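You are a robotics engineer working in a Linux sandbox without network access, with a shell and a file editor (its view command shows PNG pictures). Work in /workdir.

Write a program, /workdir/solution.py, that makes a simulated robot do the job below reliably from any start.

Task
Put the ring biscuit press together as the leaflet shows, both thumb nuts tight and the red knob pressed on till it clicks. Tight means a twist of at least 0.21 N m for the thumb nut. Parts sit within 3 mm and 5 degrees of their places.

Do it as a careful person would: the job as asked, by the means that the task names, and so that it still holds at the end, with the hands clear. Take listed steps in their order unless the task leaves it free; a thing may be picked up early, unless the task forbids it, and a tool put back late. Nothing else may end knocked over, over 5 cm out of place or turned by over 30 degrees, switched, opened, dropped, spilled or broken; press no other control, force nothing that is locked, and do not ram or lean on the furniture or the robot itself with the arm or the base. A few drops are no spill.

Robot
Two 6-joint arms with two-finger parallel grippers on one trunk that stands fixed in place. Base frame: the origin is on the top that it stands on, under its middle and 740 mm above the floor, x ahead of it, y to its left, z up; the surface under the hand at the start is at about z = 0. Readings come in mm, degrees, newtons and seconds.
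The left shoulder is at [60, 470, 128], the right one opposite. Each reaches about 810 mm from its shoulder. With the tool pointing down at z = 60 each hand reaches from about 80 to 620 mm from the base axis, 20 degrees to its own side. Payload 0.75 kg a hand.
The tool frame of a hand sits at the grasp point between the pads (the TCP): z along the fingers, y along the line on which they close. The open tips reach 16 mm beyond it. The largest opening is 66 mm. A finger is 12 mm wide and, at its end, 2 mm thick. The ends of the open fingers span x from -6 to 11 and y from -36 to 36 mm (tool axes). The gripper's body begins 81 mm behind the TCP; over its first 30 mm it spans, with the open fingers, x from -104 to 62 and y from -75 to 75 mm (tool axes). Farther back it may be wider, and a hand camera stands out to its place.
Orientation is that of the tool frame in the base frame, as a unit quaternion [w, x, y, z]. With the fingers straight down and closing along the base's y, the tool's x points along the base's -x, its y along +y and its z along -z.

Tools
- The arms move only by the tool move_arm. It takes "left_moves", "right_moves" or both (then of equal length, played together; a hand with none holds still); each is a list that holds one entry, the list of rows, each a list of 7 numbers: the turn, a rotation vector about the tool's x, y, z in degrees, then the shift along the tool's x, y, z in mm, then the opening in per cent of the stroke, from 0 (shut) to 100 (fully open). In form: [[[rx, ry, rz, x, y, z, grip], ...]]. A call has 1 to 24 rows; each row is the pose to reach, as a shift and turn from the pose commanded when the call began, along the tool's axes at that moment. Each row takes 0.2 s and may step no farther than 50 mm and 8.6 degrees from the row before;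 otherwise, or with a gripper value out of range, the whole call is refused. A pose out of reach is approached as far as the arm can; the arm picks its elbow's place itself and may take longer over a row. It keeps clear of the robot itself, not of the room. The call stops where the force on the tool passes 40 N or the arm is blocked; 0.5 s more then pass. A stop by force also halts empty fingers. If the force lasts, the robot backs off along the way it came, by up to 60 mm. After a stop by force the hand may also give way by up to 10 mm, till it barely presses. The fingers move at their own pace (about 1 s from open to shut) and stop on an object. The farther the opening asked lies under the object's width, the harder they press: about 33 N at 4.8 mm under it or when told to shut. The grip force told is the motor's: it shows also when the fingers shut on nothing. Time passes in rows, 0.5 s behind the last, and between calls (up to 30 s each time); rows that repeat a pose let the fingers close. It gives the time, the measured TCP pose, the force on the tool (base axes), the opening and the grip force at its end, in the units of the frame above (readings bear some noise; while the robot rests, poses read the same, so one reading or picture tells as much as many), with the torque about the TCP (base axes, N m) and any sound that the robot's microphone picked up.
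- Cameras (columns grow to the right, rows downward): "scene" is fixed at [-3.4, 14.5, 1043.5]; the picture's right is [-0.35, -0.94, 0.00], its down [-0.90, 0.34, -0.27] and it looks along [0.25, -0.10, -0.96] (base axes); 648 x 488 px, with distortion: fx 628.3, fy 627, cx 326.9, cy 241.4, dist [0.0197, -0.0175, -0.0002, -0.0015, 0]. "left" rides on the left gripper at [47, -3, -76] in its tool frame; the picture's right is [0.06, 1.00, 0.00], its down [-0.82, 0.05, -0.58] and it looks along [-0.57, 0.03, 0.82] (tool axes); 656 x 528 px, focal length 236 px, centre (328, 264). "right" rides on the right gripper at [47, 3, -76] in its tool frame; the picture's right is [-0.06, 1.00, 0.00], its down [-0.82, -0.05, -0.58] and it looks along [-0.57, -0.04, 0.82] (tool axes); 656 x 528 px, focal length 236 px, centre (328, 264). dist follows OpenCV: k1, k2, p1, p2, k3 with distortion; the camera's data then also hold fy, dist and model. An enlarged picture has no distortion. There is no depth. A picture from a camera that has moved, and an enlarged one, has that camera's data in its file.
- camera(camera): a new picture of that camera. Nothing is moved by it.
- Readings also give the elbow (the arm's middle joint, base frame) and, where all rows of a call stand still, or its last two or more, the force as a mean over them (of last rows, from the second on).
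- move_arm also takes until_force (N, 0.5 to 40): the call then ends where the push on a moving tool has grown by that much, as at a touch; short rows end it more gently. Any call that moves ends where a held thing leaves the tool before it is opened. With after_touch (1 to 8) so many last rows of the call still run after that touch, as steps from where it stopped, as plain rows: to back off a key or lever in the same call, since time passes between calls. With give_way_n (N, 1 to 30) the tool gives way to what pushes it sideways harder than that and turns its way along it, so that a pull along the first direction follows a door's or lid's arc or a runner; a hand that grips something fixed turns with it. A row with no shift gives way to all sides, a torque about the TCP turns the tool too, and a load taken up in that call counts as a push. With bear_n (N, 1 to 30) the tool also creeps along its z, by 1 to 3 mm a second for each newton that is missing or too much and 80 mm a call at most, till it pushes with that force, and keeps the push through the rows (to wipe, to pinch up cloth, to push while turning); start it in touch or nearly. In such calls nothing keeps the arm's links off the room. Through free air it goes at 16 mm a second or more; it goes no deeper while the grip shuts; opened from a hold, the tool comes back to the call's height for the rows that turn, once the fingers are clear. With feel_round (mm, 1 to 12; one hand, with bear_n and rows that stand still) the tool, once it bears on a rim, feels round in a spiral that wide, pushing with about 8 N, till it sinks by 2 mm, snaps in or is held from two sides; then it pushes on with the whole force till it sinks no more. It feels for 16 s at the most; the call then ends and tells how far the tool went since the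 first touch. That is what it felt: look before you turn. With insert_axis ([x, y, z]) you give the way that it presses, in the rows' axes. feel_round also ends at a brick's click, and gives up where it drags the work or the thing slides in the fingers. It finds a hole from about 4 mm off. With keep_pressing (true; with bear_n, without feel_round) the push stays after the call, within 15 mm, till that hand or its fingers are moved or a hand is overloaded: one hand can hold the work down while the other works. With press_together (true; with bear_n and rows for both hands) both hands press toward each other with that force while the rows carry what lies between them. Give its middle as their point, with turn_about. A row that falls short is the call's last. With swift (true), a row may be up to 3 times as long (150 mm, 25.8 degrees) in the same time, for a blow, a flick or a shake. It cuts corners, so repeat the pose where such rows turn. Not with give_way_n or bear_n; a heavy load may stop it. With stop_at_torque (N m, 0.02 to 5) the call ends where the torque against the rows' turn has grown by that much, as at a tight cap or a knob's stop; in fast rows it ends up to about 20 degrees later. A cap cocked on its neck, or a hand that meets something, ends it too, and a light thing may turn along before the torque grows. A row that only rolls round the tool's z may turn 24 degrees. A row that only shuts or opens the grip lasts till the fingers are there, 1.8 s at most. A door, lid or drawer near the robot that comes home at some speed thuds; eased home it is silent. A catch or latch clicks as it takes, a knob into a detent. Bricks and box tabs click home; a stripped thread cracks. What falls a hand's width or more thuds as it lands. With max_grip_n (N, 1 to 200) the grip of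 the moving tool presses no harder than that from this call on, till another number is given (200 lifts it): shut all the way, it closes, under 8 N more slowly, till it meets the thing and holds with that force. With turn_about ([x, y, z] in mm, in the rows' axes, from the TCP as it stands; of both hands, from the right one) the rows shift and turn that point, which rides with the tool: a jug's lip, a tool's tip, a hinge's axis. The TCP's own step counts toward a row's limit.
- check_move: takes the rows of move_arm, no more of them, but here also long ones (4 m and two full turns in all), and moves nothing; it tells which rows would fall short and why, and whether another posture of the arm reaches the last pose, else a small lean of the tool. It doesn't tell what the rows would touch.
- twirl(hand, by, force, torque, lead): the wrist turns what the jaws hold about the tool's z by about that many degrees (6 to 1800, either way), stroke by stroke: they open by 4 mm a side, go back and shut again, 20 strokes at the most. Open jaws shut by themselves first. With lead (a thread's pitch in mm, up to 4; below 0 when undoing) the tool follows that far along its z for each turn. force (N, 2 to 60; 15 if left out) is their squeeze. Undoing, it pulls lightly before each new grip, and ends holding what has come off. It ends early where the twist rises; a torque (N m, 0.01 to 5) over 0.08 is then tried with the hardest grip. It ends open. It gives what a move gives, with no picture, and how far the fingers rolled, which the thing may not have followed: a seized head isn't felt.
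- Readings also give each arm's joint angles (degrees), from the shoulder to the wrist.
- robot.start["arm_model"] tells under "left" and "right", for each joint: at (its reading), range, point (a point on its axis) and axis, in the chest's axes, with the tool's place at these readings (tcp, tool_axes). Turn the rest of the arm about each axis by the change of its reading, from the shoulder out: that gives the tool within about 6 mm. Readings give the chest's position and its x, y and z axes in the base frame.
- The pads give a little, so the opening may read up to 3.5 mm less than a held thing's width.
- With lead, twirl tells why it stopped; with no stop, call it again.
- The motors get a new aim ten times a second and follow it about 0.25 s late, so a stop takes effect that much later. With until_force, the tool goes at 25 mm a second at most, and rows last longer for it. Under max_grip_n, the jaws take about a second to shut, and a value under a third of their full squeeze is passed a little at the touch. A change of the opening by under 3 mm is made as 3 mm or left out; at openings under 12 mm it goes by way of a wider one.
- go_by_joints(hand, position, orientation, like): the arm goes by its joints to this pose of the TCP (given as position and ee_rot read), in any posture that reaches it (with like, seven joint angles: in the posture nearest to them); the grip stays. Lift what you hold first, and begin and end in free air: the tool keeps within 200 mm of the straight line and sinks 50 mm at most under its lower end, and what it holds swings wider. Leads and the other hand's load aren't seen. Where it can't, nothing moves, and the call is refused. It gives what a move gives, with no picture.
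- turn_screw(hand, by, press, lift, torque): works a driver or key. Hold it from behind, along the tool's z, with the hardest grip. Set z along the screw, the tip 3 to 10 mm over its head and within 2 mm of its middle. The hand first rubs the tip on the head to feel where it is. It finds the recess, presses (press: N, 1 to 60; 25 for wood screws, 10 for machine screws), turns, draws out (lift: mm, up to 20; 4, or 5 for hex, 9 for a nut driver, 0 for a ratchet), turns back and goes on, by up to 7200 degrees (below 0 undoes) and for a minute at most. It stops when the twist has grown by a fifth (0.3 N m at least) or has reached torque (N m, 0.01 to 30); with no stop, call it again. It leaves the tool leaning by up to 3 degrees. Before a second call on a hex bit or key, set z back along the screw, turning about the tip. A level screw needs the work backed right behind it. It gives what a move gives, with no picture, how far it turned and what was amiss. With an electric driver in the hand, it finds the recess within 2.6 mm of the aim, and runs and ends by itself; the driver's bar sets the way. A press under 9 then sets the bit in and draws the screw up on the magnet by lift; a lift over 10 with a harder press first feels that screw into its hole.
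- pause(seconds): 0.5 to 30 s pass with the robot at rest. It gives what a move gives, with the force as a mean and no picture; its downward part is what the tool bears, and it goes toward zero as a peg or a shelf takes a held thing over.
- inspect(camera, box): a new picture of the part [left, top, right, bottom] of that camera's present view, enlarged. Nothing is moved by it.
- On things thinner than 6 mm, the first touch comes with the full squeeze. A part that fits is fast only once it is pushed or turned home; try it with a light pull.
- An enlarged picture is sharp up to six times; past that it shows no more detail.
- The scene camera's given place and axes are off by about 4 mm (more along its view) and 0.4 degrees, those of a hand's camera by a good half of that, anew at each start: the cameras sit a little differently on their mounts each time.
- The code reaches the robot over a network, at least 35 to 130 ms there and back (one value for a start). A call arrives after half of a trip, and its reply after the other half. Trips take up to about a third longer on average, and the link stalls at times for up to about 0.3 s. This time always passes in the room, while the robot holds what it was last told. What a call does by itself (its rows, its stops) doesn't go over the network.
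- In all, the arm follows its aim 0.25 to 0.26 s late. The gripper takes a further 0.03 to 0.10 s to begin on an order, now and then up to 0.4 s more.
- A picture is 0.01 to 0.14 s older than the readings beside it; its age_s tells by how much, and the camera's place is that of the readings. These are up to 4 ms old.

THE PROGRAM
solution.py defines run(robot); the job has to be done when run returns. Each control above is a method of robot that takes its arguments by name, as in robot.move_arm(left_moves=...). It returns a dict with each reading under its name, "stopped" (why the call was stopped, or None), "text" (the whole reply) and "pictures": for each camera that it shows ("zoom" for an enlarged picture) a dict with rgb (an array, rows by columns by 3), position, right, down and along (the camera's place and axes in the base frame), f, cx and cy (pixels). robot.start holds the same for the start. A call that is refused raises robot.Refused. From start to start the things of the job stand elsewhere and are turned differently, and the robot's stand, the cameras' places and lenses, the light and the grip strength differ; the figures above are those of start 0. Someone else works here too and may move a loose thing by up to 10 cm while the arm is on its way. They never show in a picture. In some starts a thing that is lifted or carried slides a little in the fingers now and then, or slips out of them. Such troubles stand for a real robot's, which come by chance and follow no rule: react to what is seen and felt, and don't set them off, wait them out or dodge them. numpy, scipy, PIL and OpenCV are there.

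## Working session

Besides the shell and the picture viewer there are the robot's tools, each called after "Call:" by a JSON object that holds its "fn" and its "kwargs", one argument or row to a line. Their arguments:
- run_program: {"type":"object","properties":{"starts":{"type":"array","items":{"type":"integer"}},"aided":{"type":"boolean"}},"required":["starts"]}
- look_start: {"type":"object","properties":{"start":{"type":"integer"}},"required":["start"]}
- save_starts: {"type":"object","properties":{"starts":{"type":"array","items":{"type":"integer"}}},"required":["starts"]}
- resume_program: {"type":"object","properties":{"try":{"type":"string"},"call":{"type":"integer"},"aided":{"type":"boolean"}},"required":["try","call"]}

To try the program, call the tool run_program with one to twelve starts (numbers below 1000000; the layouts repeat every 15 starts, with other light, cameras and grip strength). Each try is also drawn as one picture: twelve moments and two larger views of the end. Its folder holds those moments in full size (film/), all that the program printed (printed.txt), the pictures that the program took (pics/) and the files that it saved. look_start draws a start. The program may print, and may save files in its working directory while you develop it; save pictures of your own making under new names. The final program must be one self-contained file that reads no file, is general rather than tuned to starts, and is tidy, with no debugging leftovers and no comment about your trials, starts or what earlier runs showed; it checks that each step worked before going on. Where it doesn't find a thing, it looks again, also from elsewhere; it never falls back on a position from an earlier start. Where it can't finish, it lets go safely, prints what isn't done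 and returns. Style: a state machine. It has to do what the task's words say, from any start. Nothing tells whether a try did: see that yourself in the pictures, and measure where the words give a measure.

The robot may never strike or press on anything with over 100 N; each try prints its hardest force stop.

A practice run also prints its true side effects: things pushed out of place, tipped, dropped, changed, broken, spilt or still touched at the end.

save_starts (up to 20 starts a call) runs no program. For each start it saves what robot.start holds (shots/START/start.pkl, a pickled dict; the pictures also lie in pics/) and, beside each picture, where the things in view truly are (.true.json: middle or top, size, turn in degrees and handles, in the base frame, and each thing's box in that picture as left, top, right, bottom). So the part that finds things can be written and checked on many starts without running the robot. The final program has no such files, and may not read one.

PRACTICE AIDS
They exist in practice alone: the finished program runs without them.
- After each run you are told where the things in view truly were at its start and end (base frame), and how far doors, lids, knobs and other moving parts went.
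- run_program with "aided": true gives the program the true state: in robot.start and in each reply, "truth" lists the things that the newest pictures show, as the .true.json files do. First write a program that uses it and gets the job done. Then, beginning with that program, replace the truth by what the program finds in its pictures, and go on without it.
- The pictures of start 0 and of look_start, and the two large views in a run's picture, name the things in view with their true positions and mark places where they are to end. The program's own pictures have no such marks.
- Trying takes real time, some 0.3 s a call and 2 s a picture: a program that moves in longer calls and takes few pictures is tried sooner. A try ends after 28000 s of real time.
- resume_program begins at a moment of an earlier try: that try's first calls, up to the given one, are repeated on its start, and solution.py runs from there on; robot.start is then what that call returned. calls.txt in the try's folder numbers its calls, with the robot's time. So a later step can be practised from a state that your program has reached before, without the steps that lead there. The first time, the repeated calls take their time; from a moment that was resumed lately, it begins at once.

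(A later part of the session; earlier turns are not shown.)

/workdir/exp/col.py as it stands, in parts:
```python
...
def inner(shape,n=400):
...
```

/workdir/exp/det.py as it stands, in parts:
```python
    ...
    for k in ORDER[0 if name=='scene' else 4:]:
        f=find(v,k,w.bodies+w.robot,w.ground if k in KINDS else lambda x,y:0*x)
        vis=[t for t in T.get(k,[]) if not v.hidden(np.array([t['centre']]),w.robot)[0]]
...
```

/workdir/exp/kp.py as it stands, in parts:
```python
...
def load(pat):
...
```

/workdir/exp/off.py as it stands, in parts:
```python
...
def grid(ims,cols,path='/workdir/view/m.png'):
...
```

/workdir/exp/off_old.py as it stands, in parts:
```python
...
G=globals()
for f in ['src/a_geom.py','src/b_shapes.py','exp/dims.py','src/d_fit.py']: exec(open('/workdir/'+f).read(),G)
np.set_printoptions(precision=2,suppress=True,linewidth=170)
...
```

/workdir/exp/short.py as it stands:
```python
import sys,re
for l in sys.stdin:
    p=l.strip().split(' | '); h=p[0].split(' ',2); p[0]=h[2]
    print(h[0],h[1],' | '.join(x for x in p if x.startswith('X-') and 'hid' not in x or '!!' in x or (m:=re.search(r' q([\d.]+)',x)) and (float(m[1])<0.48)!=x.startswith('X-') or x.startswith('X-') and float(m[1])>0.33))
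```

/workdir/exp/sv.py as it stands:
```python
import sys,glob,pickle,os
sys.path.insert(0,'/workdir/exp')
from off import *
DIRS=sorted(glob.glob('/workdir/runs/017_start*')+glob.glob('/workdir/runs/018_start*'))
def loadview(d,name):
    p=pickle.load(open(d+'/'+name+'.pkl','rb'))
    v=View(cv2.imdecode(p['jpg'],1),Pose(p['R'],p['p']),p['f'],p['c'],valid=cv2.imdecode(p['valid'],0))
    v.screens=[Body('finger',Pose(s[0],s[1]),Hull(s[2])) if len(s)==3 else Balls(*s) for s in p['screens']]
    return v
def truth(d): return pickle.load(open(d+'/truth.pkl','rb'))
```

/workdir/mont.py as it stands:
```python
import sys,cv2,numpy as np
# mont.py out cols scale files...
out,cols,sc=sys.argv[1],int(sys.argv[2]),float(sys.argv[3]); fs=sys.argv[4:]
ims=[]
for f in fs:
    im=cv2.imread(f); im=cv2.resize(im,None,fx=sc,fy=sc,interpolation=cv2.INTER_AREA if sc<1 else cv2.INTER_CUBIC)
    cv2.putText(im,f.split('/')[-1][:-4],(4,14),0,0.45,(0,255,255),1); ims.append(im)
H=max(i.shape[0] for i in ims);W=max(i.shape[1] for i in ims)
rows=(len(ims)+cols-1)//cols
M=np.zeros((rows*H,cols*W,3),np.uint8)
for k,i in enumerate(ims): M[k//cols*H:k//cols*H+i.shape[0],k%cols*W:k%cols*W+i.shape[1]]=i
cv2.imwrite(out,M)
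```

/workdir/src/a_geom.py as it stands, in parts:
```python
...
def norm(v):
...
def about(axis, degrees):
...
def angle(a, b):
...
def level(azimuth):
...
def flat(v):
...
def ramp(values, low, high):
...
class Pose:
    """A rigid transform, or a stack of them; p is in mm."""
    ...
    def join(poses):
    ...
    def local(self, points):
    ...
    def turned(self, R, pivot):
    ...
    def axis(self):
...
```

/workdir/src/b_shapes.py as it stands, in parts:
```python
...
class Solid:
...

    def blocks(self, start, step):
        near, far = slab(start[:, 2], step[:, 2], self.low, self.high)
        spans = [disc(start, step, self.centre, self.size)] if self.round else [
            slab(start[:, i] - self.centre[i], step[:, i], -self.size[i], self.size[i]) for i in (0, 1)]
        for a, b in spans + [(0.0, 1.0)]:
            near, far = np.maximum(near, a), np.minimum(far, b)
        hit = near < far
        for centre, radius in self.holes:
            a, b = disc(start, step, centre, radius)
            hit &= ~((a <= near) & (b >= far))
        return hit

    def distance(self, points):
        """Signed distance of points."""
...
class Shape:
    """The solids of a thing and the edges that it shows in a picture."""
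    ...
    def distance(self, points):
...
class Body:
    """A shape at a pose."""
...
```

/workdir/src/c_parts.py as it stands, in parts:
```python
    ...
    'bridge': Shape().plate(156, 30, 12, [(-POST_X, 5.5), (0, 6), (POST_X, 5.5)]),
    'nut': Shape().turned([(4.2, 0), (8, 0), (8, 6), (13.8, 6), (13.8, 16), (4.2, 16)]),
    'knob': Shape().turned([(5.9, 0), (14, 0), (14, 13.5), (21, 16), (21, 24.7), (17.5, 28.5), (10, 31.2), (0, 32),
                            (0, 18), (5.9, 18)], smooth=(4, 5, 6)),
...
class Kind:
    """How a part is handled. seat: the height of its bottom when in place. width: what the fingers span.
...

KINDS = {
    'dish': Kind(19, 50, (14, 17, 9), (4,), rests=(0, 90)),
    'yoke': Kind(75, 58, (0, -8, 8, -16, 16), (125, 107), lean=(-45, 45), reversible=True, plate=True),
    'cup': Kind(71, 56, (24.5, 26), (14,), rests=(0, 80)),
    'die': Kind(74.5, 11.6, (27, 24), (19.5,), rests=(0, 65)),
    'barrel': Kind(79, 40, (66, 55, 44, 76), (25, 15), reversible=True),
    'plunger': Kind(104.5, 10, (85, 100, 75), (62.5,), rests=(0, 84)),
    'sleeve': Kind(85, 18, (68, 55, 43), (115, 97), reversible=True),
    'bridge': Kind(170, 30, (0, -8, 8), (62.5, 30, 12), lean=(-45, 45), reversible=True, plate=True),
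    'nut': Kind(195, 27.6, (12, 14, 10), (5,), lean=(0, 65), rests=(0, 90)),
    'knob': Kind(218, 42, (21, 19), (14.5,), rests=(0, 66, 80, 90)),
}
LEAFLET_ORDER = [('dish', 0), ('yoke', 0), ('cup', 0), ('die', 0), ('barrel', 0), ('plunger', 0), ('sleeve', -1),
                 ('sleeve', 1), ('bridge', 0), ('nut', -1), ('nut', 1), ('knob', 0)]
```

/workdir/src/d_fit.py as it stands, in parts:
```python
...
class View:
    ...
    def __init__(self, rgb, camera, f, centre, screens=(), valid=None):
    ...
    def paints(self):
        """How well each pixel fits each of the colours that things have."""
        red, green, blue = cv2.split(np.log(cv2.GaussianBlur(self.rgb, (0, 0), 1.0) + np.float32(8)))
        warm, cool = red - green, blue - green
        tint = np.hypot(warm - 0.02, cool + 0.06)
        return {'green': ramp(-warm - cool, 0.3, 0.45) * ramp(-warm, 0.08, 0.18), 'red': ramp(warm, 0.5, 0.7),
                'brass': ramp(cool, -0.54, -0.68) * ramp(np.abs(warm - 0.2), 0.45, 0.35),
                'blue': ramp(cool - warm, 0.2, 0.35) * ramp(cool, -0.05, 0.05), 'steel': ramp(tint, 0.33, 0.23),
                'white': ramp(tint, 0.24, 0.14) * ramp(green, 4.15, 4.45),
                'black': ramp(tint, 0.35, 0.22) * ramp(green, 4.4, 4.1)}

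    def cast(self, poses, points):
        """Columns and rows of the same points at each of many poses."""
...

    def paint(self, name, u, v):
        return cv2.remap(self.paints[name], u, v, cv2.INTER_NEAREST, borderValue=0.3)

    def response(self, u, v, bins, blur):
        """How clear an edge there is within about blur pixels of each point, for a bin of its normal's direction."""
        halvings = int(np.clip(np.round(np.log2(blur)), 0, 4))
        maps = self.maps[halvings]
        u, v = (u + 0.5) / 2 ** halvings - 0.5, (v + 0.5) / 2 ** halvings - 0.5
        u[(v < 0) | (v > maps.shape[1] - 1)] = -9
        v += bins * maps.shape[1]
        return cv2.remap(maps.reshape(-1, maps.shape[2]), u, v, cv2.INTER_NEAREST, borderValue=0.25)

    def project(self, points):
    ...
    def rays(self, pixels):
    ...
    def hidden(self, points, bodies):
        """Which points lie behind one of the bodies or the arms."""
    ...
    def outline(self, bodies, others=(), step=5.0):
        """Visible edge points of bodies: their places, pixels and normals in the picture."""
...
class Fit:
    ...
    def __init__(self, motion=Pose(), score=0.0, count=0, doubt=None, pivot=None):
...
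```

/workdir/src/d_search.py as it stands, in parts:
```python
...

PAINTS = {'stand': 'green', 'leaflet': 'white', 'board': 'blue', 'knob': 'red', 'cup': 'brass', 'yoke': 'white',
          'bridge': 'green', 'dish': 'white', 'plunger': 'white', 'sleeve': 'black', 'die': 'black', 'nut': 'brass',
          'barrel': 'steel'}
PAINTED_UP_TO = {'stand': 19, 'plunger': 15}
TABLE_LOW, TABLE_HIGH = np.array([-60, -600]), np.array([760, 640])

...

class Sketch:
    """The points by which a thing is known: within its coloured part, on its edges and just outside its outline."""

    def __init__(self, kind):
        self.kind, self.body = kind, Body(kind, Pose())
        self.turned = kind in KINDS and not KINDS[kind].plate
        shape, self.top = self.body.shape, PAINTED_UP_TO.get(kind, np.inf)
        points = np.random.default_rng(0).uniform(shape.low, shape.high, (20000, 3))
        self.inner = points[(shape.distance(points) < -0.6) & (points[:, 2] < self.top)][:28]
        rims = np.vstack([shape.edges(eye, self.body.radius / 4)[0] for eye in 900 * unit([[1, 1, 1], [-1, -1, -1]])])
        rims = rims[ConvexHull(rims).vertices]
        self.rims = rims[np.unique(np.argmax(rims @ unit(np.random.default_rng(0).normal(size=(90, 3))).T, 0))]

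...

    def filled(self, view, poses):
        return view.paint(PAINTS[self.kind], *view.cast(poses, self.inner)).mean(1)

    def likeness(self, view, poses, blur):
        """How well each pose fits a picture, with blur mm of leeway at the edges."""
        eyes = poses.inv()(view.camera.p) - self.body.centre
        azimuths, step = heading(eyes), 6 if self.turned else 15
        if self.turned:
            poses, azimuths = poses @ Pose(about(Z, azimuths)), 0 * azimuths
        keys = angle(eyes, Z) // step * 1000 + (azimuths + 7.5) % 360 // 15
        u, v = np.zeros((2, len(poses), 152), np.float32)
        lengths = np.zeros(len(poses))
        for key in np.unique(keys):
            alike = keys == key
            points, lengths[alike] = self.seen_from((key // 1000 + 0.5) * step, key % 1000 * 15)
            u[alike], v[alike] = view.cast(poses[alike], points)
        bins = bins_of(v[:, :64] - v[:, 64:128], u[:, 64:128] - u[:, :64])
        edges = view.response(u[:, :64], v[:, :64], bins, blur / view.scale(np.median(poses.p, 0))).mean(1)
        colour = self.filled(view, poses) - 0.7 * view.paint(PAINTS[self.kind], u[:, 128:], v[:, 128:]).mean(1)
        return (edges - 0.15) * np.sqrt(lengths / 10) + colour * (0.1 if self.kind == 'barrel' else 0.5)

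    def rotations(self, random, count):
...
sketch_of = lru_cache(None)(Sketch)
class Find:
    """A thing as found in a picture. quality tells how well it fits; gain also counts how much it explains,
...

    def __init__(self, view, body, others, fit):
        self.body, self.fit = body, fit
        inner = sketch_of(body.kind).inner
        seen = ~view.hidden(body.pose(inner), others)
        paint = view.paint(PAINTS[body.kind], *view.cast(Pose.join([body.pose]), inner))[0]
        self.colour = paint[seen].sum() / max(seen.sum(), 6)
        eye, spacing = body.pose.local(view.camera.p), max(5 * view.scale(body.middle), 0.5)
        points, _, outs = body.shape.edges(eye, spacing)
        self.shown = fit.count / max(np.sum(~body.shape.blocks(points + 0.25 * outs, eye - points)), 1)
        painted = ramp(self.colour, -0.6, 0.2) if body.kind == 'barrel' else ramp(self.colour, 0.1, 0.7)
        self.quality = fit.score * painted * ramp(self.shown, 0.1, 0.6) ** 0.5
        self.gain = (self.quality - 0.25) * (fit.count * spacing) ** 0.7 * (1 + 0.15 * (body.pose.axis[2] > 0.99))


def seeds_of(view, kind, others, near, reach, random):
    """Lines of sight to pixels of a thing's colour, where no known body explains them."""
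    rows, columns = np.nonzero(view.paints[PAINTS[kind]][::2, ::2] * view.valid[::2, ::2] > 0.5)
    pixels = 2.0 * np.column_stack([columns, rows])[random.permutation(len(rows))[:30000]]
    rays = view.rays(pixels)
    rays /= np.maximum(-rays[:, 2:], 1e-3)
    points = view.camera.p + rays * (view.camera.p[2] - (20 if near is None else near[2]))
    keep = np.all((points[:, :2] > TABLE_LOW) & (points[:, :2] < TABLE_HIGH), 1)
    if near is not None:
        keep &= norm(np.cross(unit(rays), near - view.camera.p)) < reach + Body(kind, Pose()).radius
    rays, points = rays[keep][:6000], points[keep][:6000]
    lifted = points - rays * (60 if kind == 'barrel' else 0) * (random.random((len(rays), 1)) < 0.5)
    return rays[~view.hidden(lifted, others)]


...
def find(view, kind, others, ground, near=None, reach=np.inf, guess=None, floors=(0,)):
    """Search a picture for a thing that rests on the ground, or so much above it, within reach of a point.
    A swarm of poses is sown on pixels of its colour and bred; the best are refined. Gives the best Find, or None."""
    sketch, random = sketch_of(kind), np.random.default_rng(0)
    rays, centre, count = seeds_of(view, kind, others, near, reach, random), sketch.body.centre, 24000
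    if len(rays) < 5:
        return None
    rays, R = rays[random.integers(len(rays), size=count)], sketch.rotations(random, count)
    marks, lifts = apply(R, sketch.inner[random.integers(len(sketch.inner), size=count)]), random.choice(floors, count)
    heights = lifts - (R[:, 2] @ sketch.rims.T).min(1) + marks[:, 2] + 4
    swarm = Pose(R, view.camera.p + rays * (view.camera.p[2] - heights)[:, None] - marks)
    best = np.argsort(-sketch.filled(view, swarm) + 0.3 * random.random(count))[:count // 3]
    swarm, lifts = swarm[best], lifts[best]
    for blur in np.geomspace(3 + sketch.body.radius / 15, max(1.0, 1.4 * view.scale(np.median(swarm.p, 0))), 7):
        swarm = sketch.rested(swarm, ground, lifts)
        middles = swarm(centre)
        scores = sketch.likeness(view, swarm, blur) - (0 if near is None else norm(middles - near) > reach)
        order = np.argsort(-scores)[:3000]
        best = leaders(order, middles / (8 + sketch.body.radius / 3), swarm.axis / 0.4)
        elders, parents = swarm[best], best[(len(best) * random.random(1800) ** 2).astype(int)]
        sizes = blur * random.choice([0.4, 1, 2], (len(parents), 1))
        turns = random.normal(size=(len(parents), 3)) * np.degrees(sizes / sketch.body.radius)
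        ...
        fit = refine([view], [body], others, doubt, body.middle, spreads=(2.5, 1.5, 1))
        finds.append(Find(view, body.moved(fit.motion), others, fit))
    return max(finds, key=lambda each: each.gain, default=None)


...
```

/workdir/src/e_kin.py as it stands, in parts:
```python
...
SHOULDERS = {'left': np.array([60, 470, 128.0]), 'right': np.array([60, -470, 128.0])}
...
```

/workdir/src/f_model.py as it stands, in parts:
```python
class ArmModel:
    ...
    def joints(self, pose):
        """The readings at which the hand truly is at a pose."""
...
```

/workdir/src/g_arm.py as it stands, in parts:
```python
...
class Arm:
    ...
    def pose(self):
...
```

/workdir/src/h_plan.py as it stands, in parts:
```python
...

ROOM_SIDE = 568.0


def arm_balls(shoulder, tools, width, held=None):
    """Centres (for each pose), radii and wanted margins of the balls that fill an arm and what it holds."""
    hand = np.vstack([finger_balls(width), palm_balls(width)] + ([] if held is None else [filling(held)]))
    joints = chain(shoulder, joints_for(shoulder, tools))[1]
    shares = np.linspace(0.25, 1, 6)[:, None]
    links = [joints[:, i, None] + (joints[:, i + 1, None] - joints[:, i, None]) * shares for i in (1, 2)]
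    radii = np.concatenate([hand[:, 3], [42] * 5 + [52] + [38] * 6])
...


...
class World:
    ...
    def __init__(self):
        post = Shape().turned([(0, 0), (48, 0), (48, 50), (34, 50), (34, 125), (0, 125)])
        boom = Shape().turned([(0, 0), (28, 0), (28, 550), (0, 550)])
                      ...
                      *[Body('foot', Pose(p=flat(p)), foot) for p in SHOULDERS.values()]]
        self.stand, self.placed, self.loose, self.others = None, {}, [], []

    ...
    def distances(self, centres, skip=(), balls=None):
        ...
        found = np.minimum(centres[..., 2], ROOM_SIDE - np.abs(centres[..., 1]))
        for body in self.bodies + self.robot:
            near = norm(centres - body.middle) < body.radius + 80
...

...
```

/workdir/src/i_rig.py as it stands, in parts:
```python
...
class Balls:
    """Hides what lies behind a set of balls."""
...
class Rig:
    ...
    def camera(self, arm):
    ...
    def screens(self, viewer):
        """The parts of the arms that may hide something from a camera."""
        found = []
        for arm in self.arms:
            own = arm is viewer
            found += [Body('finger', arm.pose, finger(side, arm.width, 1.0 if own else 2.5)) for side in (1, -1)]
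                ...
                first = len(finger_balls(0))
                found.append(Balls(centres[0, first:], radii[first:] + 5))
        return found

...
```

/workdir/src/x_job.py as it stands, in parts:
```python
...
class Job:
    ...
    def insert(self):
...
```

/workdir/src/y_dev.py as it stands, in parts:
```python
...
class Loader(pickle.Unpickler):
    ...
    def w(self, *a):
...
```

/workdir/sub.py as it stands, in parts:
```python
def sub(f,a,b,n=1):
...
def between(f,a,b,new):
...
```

View /workdir/view/m.png

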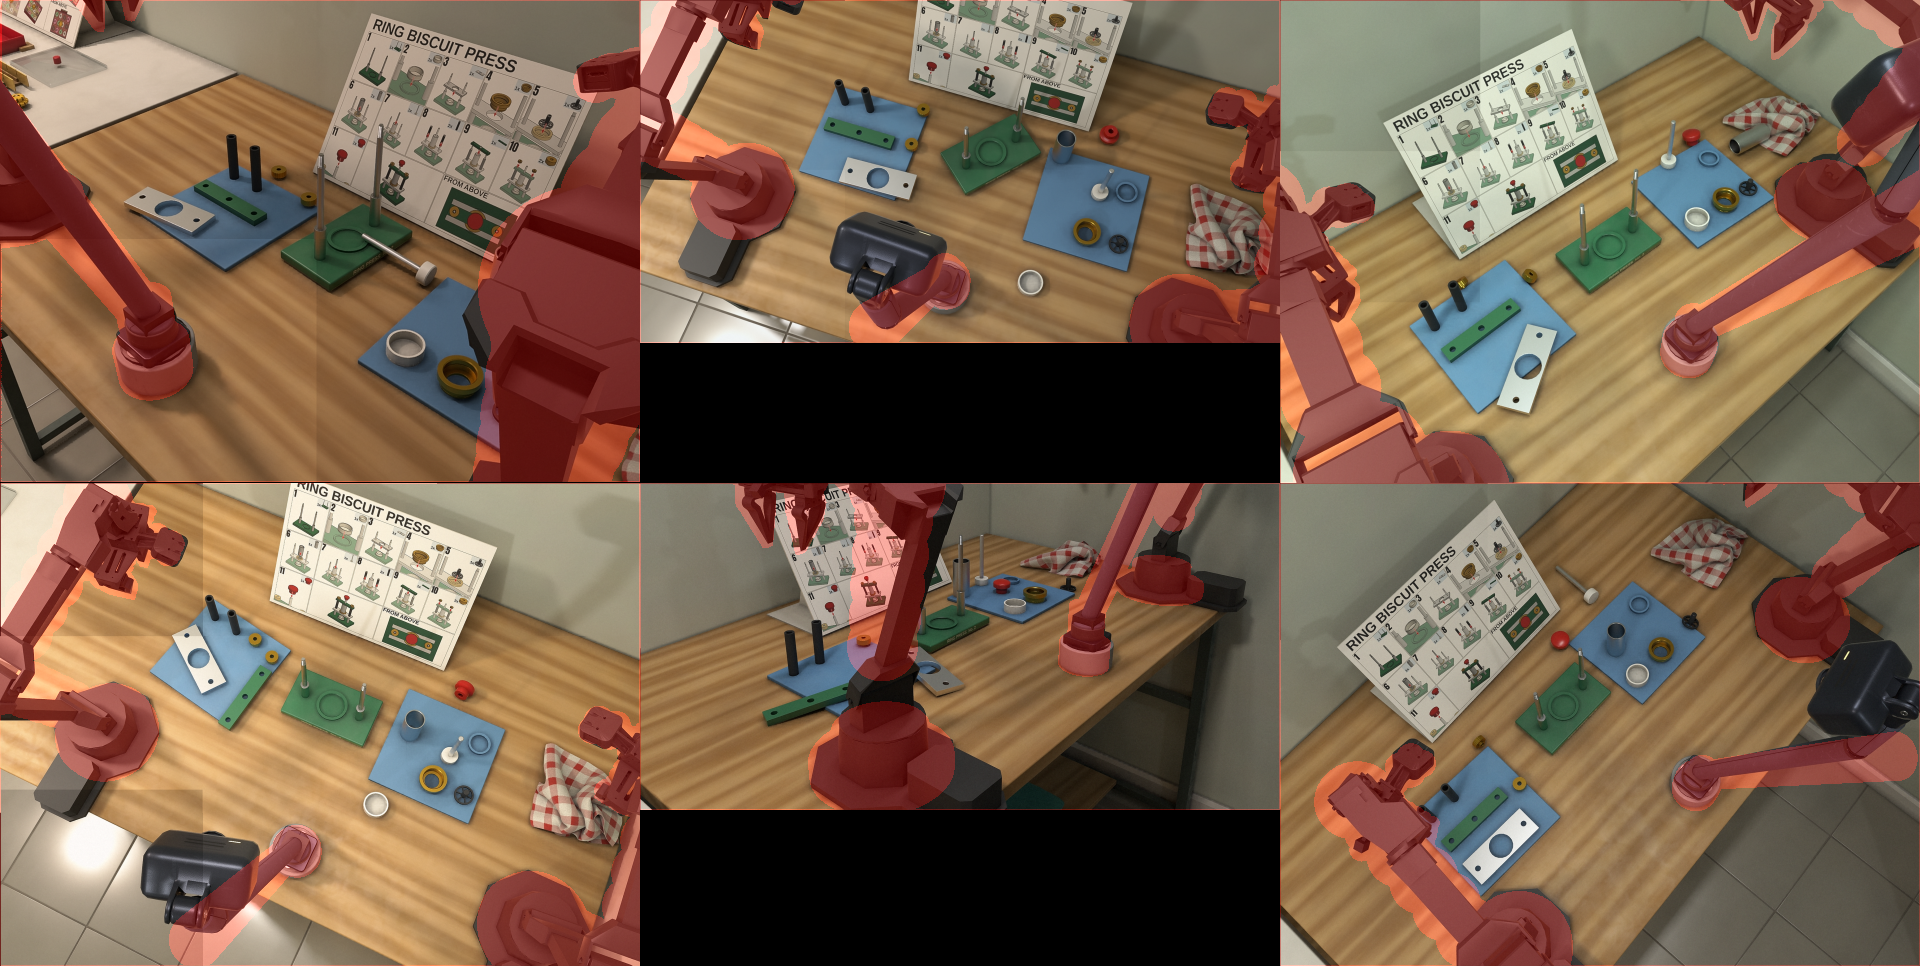

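```bash
cd /workdir && export OMP_NUM_THREADS=1 OPENBLAS_NUM_THREADS=1 && python - <<'E'
from sub import *
sub('src/c_parts.py',"""[(4.2, 0), (8, 0), (8, 6), (13.8, 6), (13.8, 16), (4.2, 16)]""","""[(4.2, 0), (7.8, 0), (7.8, 5.7), (13.9, 5.7), (13.9, 16), (4.2, 16)]""")
between('src/c_parts.py',"    'knob': Shape()","    'board'","""    'knob': Shape().turned([(5.7, 0), (14, 0), (14, 13.5), (21, 15.5), (21, 24.3), (17.5, 28), (10, 31.3), (0, 32),
                            (0, 12), (5.7, 12)], smooth=(5, 6)),
    'peg': Shape().turned([(0, 0), (5, 0), (5, 22), (0, 22)]),
""")
between('src/h_plan.py',"        post = Shape()","        self.stand, self.placed","""        post = Shape().turned([(0, 0), (50, 0), (50, 50), (36, 50), (36, 125), (0, 125)])
        boom = Shape().turned([(0, 0), (26, 0), (26, 550), (0, 550)])
        head = Shape().turned([(0, 620), (85, 620), (85, 740), (0, 740)], (-125, 0))
        foot = Shape().turned([(0, 0), (110, 0), (110, 28), (125, 28), (125, 90), (0, 90)])
        self.robot = [Body('post', Pose(), post), Body('boom', Pose(about(Y, -17), 100 * Z), boom),
                      Body('head', Pose(), head), *[Body('foot', Pose(p=flat(p)), foot) for p in SHOULDERS.values()]]
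""")
sub('src/h_plan.py',"""    shares = np.linspace(0.25, 1, 6)[:, None]
    links = [joints[:, i, None] + (joints[:, i + 1, None] - joints[:, i, None]) * shares for i in (1, 2)]""","""    links = [joints[:, i, None] + (joints[:, i + 1, None] - joints[:, i, None]) * np.linspace(first, 1, 6)[:, None]
             for i, first in ((1, 0.45), (2, 0.2))]""")
sub('src/i_rig.py',"""                found.append(Balls(centres[0, first:], radii[first:] + 5))""","""                found.append(Balls(np.vstack([centres[0, first:], arm.shoulder]), np.append(radii[first:] + 8, 95)))""")
sub('src/d_search.py',"TABLE_LOW, TABLE_HIGH = np.array([-60, -600])","TABLE_LOW, TABLE_HIGH = np.array([-10, -600])")
sub('src/d_fit.py',"""        tint = np.hypot(warm - 0.02, cool + 0.06)
""","""        tint = np.hypot(warm - 0.02, cool + 0.06)
        ridge = cv2.morphologyEx(green + red, cv2.MORPH_TOPHAT, np.ones((7, 7), np.uint8))
        shine = cv2.dilate(ramp(ridge, 0.25, 0.6) * ramp(tint, 0.6, 0.4), np.ones((5, 5), np.uint8))
""")
sub('src/d_fit.py',"""'steel': ramp(tint, 0.33, 0.23),""","""
                'steel': np.maximum(shine, ramp(tint, 0.33, 0.23) * ramp(green, 3.9, 4.2)),""")
sub('src/d_fit.py',"ramp(cool, -0.05, 0.05), \n","ramp(cool, -0.05, 0.05),\n")
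sub('src/d_search.py',"""        rims = np.vstack([shape.edges""","""        if kind == 'barrel':
            self.inner[:20] = 19.1 * level(np.arange(20) * 18) + 87.5 * Z
        rims = np.vstack([shape.edges""")
sub('src/d_search.py',"""        return (edges - 0.15) * np.sqrt(lengths / 10) + colour * (0.1 if self.kind == 'barrel' else 0.5)
""","""        return (edges - 0.15) * (lengths / 10) ** 0.25 + colour * 0.5 + 0.3 * self.stability(poses)

    def stability(self, poses):
        \"\"\"How likely the thing is to lie so, from 1 where it stands upright.\"\"\"
        tilts = angle(poses.axis, Z)
        if self.kind not in KINDS or KINDS[self.kind].reversible:
            tilts = np.minimum(tilts, 180 - tilts)
        rests = KINDS[self.kind].rests if self.kind in KINDS else (0,)
        return 0.8 + np.max([(0.1 if rest else 0.2) * ramp(np.abs(tilts - rest), 12, 4) for rest in rests], 0)
""")
sub('src/d_search.py',"""        painted = ramp(self.colour, -0.6, 0.2) if body.kind == 'barrel' else ramp(self.colour, 0.1, 0.7)
        self.quality = fit.score * painted * ramp(self.shown, 0.1, 0.6) ** 0.5
        self.gain = (self.quality - 0.25) * (fit.count * spacing) ** 0.7 * (1 + 0.15 * (body.pose.axis[2] > 0.99))""",
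"""        self.quality = fit.score * ramp(self.colour, 0.1, 0.7) * ramp(self.shown, 0.1, 0.6) ** 0.5
        self.gain = (self.quality * sketch_of(body.kind).stability(body.pose) - 0.2) * (fit.count * spacing) ** 0.25""")
sub('src/d_search.py',"""    lifted = points - rays * (60 if kind == 'barrel' else 0) * (random.random((len(rays), 1)) < 0.5)
    return rays[~view.hidden(lifted, others)]""","""    lifted = points - rays * (75 if kind == 'barrel' else 0) * (random.random((len(rays), 1)) < 0.5)
    return rays[~view.hidden(lifted, others)]""")
between('src/c_parts.py',"KINDS = {","LEAFLET_ORDER","""KINDS = {
    'dish': Kind(19, 50, (14, 17, 9), (4,), rests=(0, 90, 180)),
    'yoke': Kind(75, 58, (0, -8, 8, -16, 16), (125, 107), lean=(-45, 45), reversible=True, plate=True),
    'cup': Kind(71, 56, (24.5, 26), (14,), rests=(0, 80, 180)),
    'die': Kind(74.5, 11.6, (27, 24), (19.5,), rests=(0, 65)),
    'barrel': Kind(79, 40, (66, 55, 44, 76), (25, 15), rests=(0, 90), reversible=True),
    'plunger': Kind(104.5, 10, (85, 100, 75), (62.5,), rests=(0, 84)),
    'sleeve': Kind(85, 18, (68, 55, 43), (115, 97), rests=(0, 90), reversible=True),
    'bridge': Kind(170, 30, (0, -8, 8), (62.5, 30, 12), lean=(-45, 45), reversible=True, plate=True),
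    'nut': Kind(189, 27.6, (12, 14, 10), (11,), lean=(0, 65), rests=(0, 45, 90, 180)),
    'knob': Kind(222, 42, (21, 19), (10.5,), rests=(0, 66, 95, 180)),
}
""")
# data loader: add the new shoulder balls
sub('exp/sv.py',"    return v\n","    v.screens.append(Balls(np.array(list(SHOULDERS.values())),np.array([95.,95.])))\n    return v\n")
E
cat > exp/det2.sh <<'E'
cd /workdir; export OMP_NUM_THREADS=1 OPENBLAS_NUM_THREADS=1
(python exp/det.py $1 15 16 17 18 19 20 > /tmp/d1.txt &  python exp/det.py $1 21 23 24 25 26 28 > /tmp/d2.txt; wait); cat /tmp/d1.txt /tmp/d2.txt | python exp/short.py
E
bash exp/det2.sh scene
```

```text
15 16s X-board q0.76 s0.76 c0.71 v0.98 e23 t0/0 | X-die q0.69 s0.69 c0.99 v0.88 e177 t103/0 hid
16 14s board q0.44 s0.44 c0.89 v1.00 e6 t0/0 | X-barrel q0.73 s0.73 c1.00 v0.76 e208 t7/0
17 13s X-barrel q0.46 s0.46 c1.00 v0.85 e309 t8/0
18 1s 
19 15s knob q0.43 s0.43 c0.96 v0.90 e10 t5/19 | X-nut q0.61 s0.61 c1.00 v1.02 e8 t83/38
20 14s X-die q0.70 s0.70 c0.86 v1.21 e849 t68/0
21 17s board q0.45 s0.80 c0.76 v0.26 e13 t0/0 | X-nut q0.46 s0.54 c0.73 v0.46 e443 t3/0 hid | X-nut q0.34 s0.65 c0.50 v0.41 e447 t163/0 hid
23 15s X-plunger q0.65 s0.65 c1.00 v1.00 e19 t111/96 | X-nut q0.43 s0.43 c0.94 v0.98 e6 t3/37 | X-barrel q0.59 s0.59 c1.00 v0.82 e117 t12/0
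24 13s board q0.46 s0.46 c0.93 v1.00 e17 t0/0 | board q0.46 s0.46 c0.89 v1.00 e15 t0/0 | X-barrel q0.45 s0.45 c0.96 v0.84 e254 t4/90
25 16s leaflet q0.42 s0.42 c0.76 v1.00 e8 t0/0 | X-barrel q0.41 s0.41 c0.88 v0.96 e97 t4/0
26 15s X-leaflet q0.33 s0.33 c0.90 v0.73 e44 t0/0 | X-sleeve q0.68 s0.68 c0.97 v0.65 e26 t68/0 | X-nut q0.35 s0.38 c1.00 v0.52 e493 t143/41 | X-barrel q0.59 s0.59 c0.95 v1.00 e299 t43/0
28 14s X-leaflet q0.40 s0.40 c0.78 v0.86 e167 t0/0 | X-barrel q0.50 s0.50 c1.00 v1.00 e11 t6/52
```

```bash
cd /workdir && grep ^18 /tmp/d1.txt | cut -c1-300; python mont.py view/m.png 3 0.36 /tmp/det_scene_{16,18,20,23,24,28}.jpg
```

```text
18 1s stand:none | leaflet:none | board:none | board:none | knob:none | cup:none | yoke:none | bridge:none | dish:none | plunger:none | sleeve:none | sleeve:none | die:none | nut:none | nut:none | barrel:none
```

View /workdir/view/m.png

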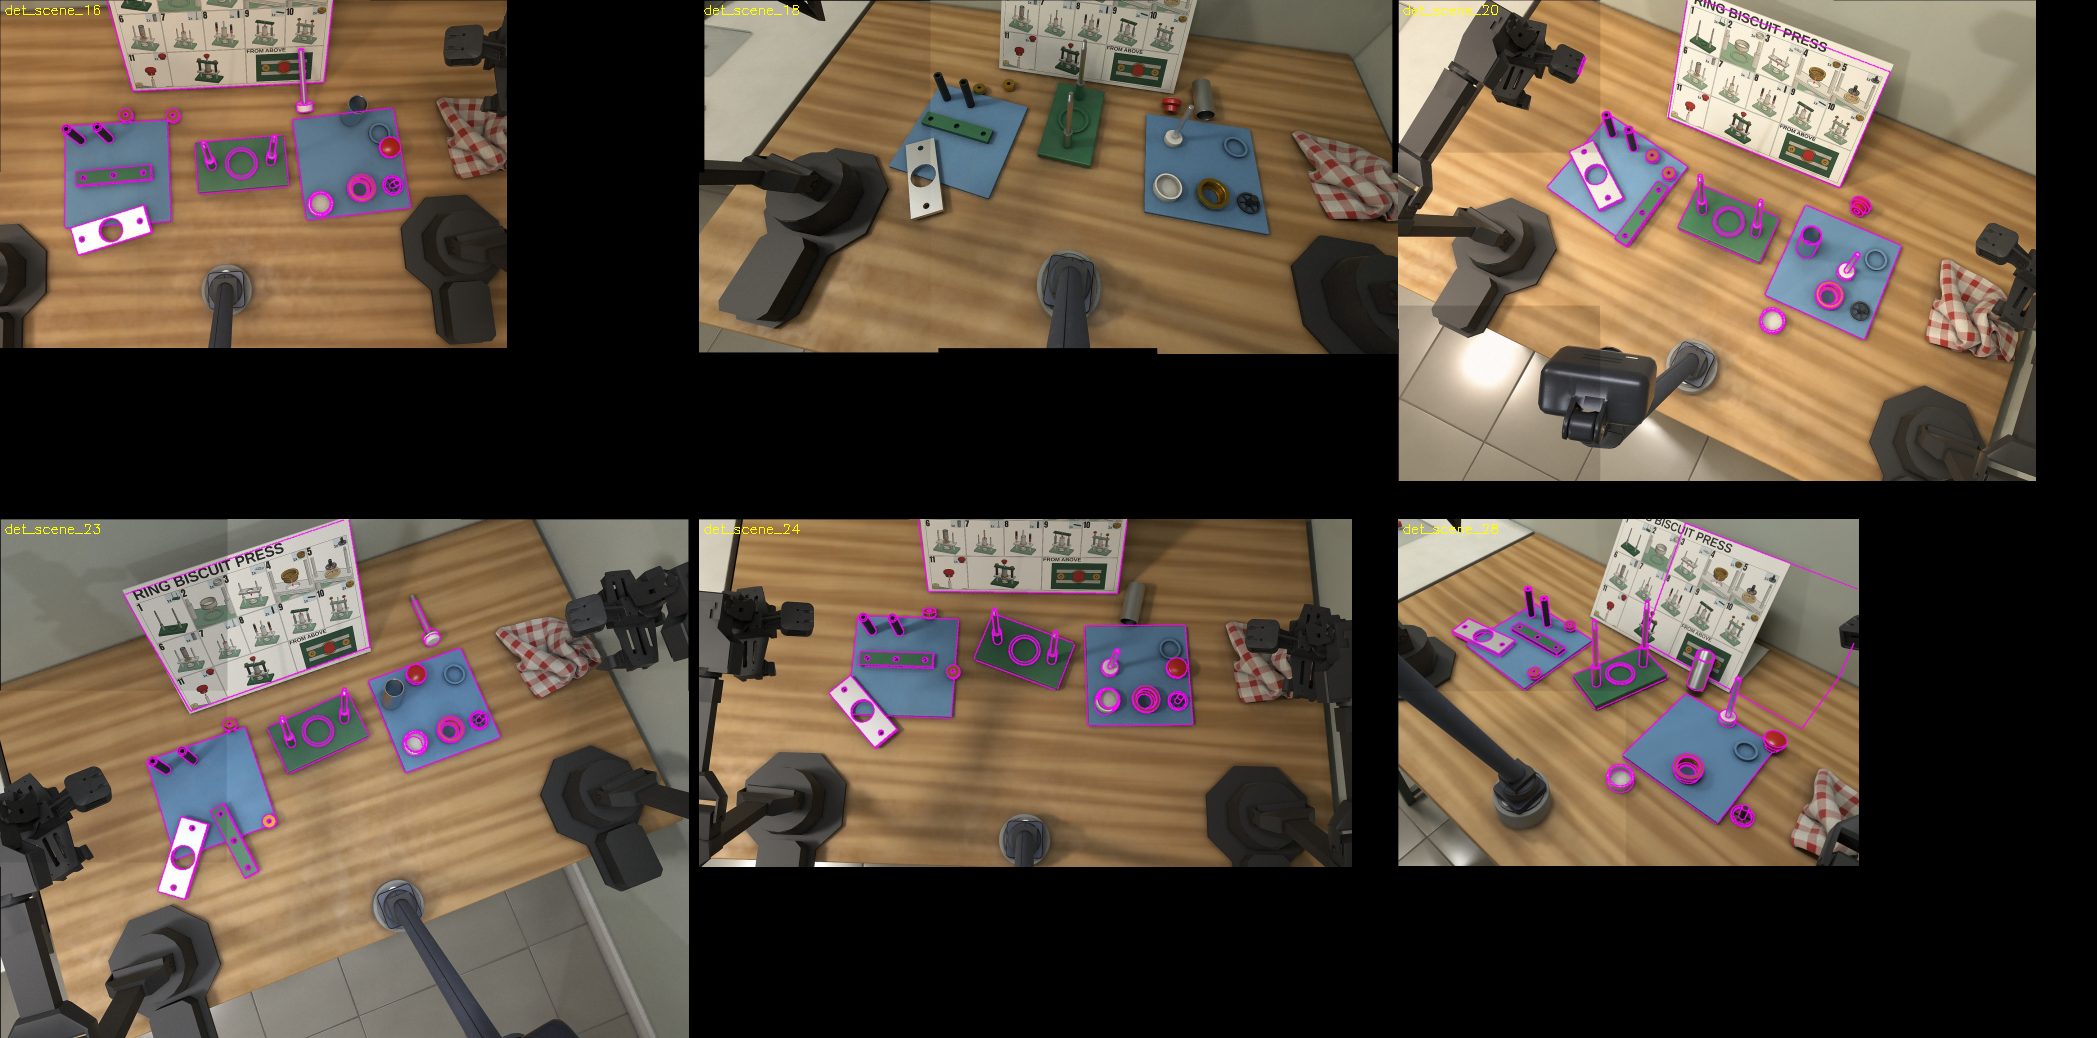

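```bash
cd /workdir && export OMP_NUM_THREADS=1 OPENBLAS_NUM_THREADS=1 && python - <<'E'
from sub import *
# robot's fixed parts become a constant
between('src/h_plan.py',"        post = Shape()","        self.stand, self.placed","")
sub('src/h_plan.py',"self.bodies + self.robot","self.bodies + FIXTURES",0)
sub('src/h_plan.py',"ROOM_SIDE = 568.0\n","""ROOM_SIDE = 568.0
FIXTURES = [Body('post', Pose(), Shape().turned([(0, 0), (50, 0), (50, 50), (36, 50), (36, 125), (0, 125)])),
            Body('boom', Pose(about(Y, -17), 100 * Z), Shape().turned([(0, 0), (26, 0), (26, 550), (0, 550)])),
            Body('head', Pose(p=(-125, 0, 640)), Shape().turned([(0, 0), (80, 0), (80, 85), (0, 85)]))]
FIXTURES += [Body('foot', Pose(p=flat(p)), Shape().turned([(0, 0), (110, 0), (110, 28), (125, 28), (125, 90), (0, 90)]))
             for p in SHOULDERS.values()]
""")
sub('src/i_rig.py',"""        found = []
        for arm in self.arms:
            own""","""        found = [body for body in FIXTURES if body.distance(self.camera(viewer).p) > 60]
        for arm in self.arms:
            own""")
sub('exp/sv.py',"    return v\n","    v.screens+=[b for b in FIXTURES if b.distance(v.camera.p)>60]\n    return v\n")
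sub('exp/det.py',"w.bodies+w.robot","w.bodies"); sub('exp/det.py',"w.robot","[]")
sub('src/d_fit.py',"""        return {'green'""","""        ink = cv2.morphologyEx(green, cv2.MORPH_BLACKHAT, np.ones((9, 9), np.uint8))
        ink = cv2.blur(ramp(ink, 0.1, 0.3) * ramp(tint, 0.3, 0.2) * ramp(green + ink, 4.2, 4.5), (41, 41))
        return {'print': ramp(ink, 0.01, 0.05) * ramp(tint, 0.3, 0.2),
                'green'""")
between('src/d_fit.py',"    def paint(self","    def response","""    def paint(self, name, bodies):
        \"\"\"How well each pixel fits a colour, but for those that known parts account for.\"\"\"
        paint = self.paints[name] * self.valid
        for body in bodies:
            for solid in body.shape.solids if body.kind in KINDS or body.kind == 'stand' else ():
                points = body.pose(solid.rims(1.5))
                if self.camera.local(points)[:, 2].min() > 20:
                    cv2.fillConvexPoly(paint, cv2.convexHull(np.int32(self.project(points))), 0.1)
        return paint

""")
sub('src/b_shapes.py',"""    def blocks(self, start, step):
        near, far = slab""","""    def rims(self, spare):
        \"\"\"Points round both ends, so much outside.\"\"\"
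        ring = level(np.arange(16) * 22.5)[:, :2] if self.round else np.array([(1, 1), (1, -1), (-1, -1), (-1, 1)])
        return np.array([(*(self.centre + (self.size + spare) * way), z) for way in ring
                         for z in (self.low - spare, self.high + spare)])

    def blocks(self, start, step):
        near, far = slab""")
sub('src/d_search.py',"'leaflet': 'white'","'leaflet': 'print'")
between('src/d_search.py',"    def filled(","    def likeness","")
sub('src/d_search.py',"def likeness(self, view, poses, blur)","def likeness(self, view, paint, poses, blur)")
sub('src/d_search.py',"""        colour = self.filled(view, poses) - 0.7 * view.paint(PAINTS[self.kind], u[:, 128:], v[:, 128:]).mean(1)""",
"""        colour = mean_at(paint, *view.cast(poses, self.inner)) - 0.7 * mean_at(paint, u[:, 128:], v[:, 128:])""")
sub('src/d_search.py',"class Sketch:","""def mean_at(paint, u, v):
    return cv2.remap(paint, u, v, cv2.INTER_NEAREST, borderValue=0.3).mean(1)


class Sketch:""")
sub('src/d_search.py',"def __init__(self, view, body, others, fit):","def __init__(self, view, paint, body, others, fit):")
between('src/d_search.py',"        seen = ~view.hidden(body.pose(inner)","        eye, spacing","""        seen = inner[~view.hidden(body.pose(inner), others)]
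        self.colour = mean_at(paint, *view.cast(Pose.join([body.pose]), seen))[0] if len(seen) > 4 else 0
""")
sub('src/d_search.py',"def seeds_of(view, kind,","def seeds_of(view, paint, kind,")
sub('src/d_search.py',"view.paints[PAINTS[kind]][::2, ::2] * view.valid[::2, ::2] > 0.5","paint[::2, ::2] > 0.5")
sub('src/d_search.py',"sketch, random = sketch_of(kind), np.random.default_rng(0)","sketch, paint, random = sketch_of(kind), view.paint(PAINTS[kind], others), np.random.default_rng(0)")
sub('src/d_search.py',"seeds_of(view, kind, others, near, reach, random), sketch","seeds_of(view, paint, kind, others, near, reach, random), sketch")
sub('src/d_search.py',"-sketch.filled(view, swarm) + 0.3","-mean_at(paint, *view.cast(swarm, sketch.inner)) + 0.3")
sub('src/d_search.py',"sketch.likeness(view, swarm","sketch.likeness(view, paint, swarm")
sub('src/d_search.py',"Find(view, body.moved","Find(view, paint, body.moved")
E
bash exp/det2.sh scene
```

```text
15 18s leaflet q0.43 s0.43 c0.96 v0.86 e-1 t0/0 hid | X-board q0.76 s0.76 c0.71 v0.98 e23 t0/0 | X-knob q0.37 s0.37 c0.75 v1.00 e289 t124/0 hid | X-plunger q0.54 s0.54 c0.87 v1.00 e334 t53/84 | X-die q0.77 s0.77 c0.89 v0.63 e554 t99/0 hid | X-barrel q0.62 s0.62 c1.00 v1.00 e245 t40/0 hid
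16 16s board q0.44 s0.44 c0.89 v1.00 e6 t0/0 | X-barrel q0.37 s0.37 c0.82 v1.00 e275 t84/0
17 15s X-barrel q0.39 s0.39 c0.93 v0.71 e372 t89/0
18 14s X-barrel q0.57 s0.57 c0.87 v0.81 e466 t62/90
19 16s knob q0.47 s0.47 c0.93 v0.93 e10 t5/19 | X-nut q0.51 s0.59 c0.62 v0.97 e7 t93/46
20 16s X-die q0.70 s0.70 c0.71 v0.84 e843 t68/0 | X-barrel q0.61 s0.61 c0.95 v1.00 e347 t89/0
21 17s X-leaflet q0.39 s0.65 c0.84 v0.28 e428 t0/0 hid | board q0.46 s0.79 c0.75 v0.27 e8 t0/0 | X-yoke q0.51 s0.51 c0.97 v1.00 e579 t3/5 hid | X-barrel q0.40 s0.40 c0.90 v0.97 e347 t2/0
23 16s X-plunger q0.57 s0.57 c1.00 v1.00 e14 t80/96 | X-nut q0.58 s0.58 c0.89 v0.94 e7 t6/37
24 14s board q0.46 s0.46 c0.93 v1.00 e17 t0/0 | board q0.46 s0.46 c0.89 v1.00 e15 t0/0 | X-barrel q0.37 s0.37 c0.79 v1.00 e22 t5/90
25 15s leaflet q0.41 s0.41 c0.73 v1.00 e15 t0/0 | X-barrel q0.51 s0.51 c0.96 v1.00 e307 t65/0
26 14s leaflet q0.38 s0.38 c0.73 v0.69 e16 t0/0 | X-die q0.58 s0.58 c0.98 v1.00 e2 t70/19 | nut:none!! | X-barrel q0.51 s0.51 c0.82 v1.00 e322 t58/0
28 14s X-barrel q0.49 s0.49 c0.99 v1.00 e12 t6/52
```

```bash
cd /workdir && export OMP_NUM_THREADS=1 OPENBLAS_NUM_THREADS=1 && cat > /tmp/a.py <<'E'
import sys; sys.path.insert(0,'/workdir/exp')
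from sv import *
ims=[]
for d in DIRS:
    v=loadview(d,'scene'); t=truth(d)['barrel'][0]; c=np.array(t['centre'])
    if v.hidden(c[None],[])[0]: continue
    w=pickle.load(open('/tmp/world%s.pkl'%d[-2:],'rb')); oth=[b for b in w.bodies if b.kind!='barrel']
    f=find(v,'barrel',oth,w.ground,c,25); g=find(v,'barrel',oth,w.ground)
    paint=v.paint('steel',oth); sk=sketch_of('barrel')
    L=lambda f:[round(float(sk.likeness(v,paint,Pose.join([f.body.pose]),b)[0]),2) for b in (6,3,1)]
    print(d[-2:],'near q%.2f c%.2f e%.0f t%.0f/%d'%(f.quality,f.colour,norm(f.body.middle-c),angle(f.body.pose.axis,Z),t['tilt']),L(f),'| free q%.2f e%.0f'%(g.quality,norm(g.body.middle-c)),L(g),'seeds',(paint>0.5).sum())
    if d[-2:] in ('16','18','24','25'):
        im=(v.rgb[:,:,::-1]*0.5+paint[...,None]*127).astype(np.uint8)
        for b in (f.body,g.body):
            for u in v.outline([b],oth,4)[1]: cv2.circle(im,(int(u[0]),int(u[1])),2,(255,0,255),-1)
        ims.append(cv2.resize(im,None,fx=900/im.shape[1],fy=900/im.shape[1],interpolation=cv2.INTER_AREA))
grid(ims,2)
E
python /tmp/a.py
```

```text
16 near q0.52 c0.83 e4 t1/0 [1.22, 1.24, 1.14] | free q0.37 e276 [1.13, 1.02, 0.78] seeds 207890
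17 near q0.62 c0.80 e12 t1/0 [1.26, 1.29, 1.24] | free q0.39 e374 [1.03, 0.88, 0.67] seeds 551599
18 near q0.67 c0.88 e7 t91/90 [1.17, 1.17, 1.13] | free q0.57 e467 [1.06, 0.97, 0.81] seeds 495965
19 near q0.67 c0.74 e11 t96/88 [1.09, 1.08, 1.03] | free q0.61 e11 [1.18, 1.16, 1.1] seeds 1123225
20 near q0.75 c0.81 e1 t0/0 [1.22, 1.24, 1.21] | free q0.61 e348 [1.02, 0.91, 0.77] seeds 1078997
21 near q0.68 c0.77 e10 t2/0 [1.08, 1.03, 1.03] | free q0.40 e347 [1.13, 0.98, 0.74] seeds 667066
23 near q0.74 c0.86 e7 t0/0 [1.27, 1.29, 1.26] | free q0.73 e7 [1.27, 1.29, 1.26] seeds 1389015
24 near q0.65 c0.76 e19 t88/90 [1.14, 1.15, 1.07] | free q0.37 e34 [1.03, 0.95, 0.83] seeds 296995
25 near q0.61 c0.79 e9 t1/0 [1.19, 1.19, 1.13] | free q0.51 e307 [1.04, 0.89, 0.71] seeds 1211559
26 near q0.58 c0.81 e13 t0/0 [1.15, 1.17, 1.17] | free q0.51 e322 [1.09, 0.98, 0.81] seeds 770921
28 near q0.76 c1.00 e8 t48/52 [1.14, 1.12, 1.1] | free q0.49 e12 [1.16, 1.11, 1.03] seeds 437776
```

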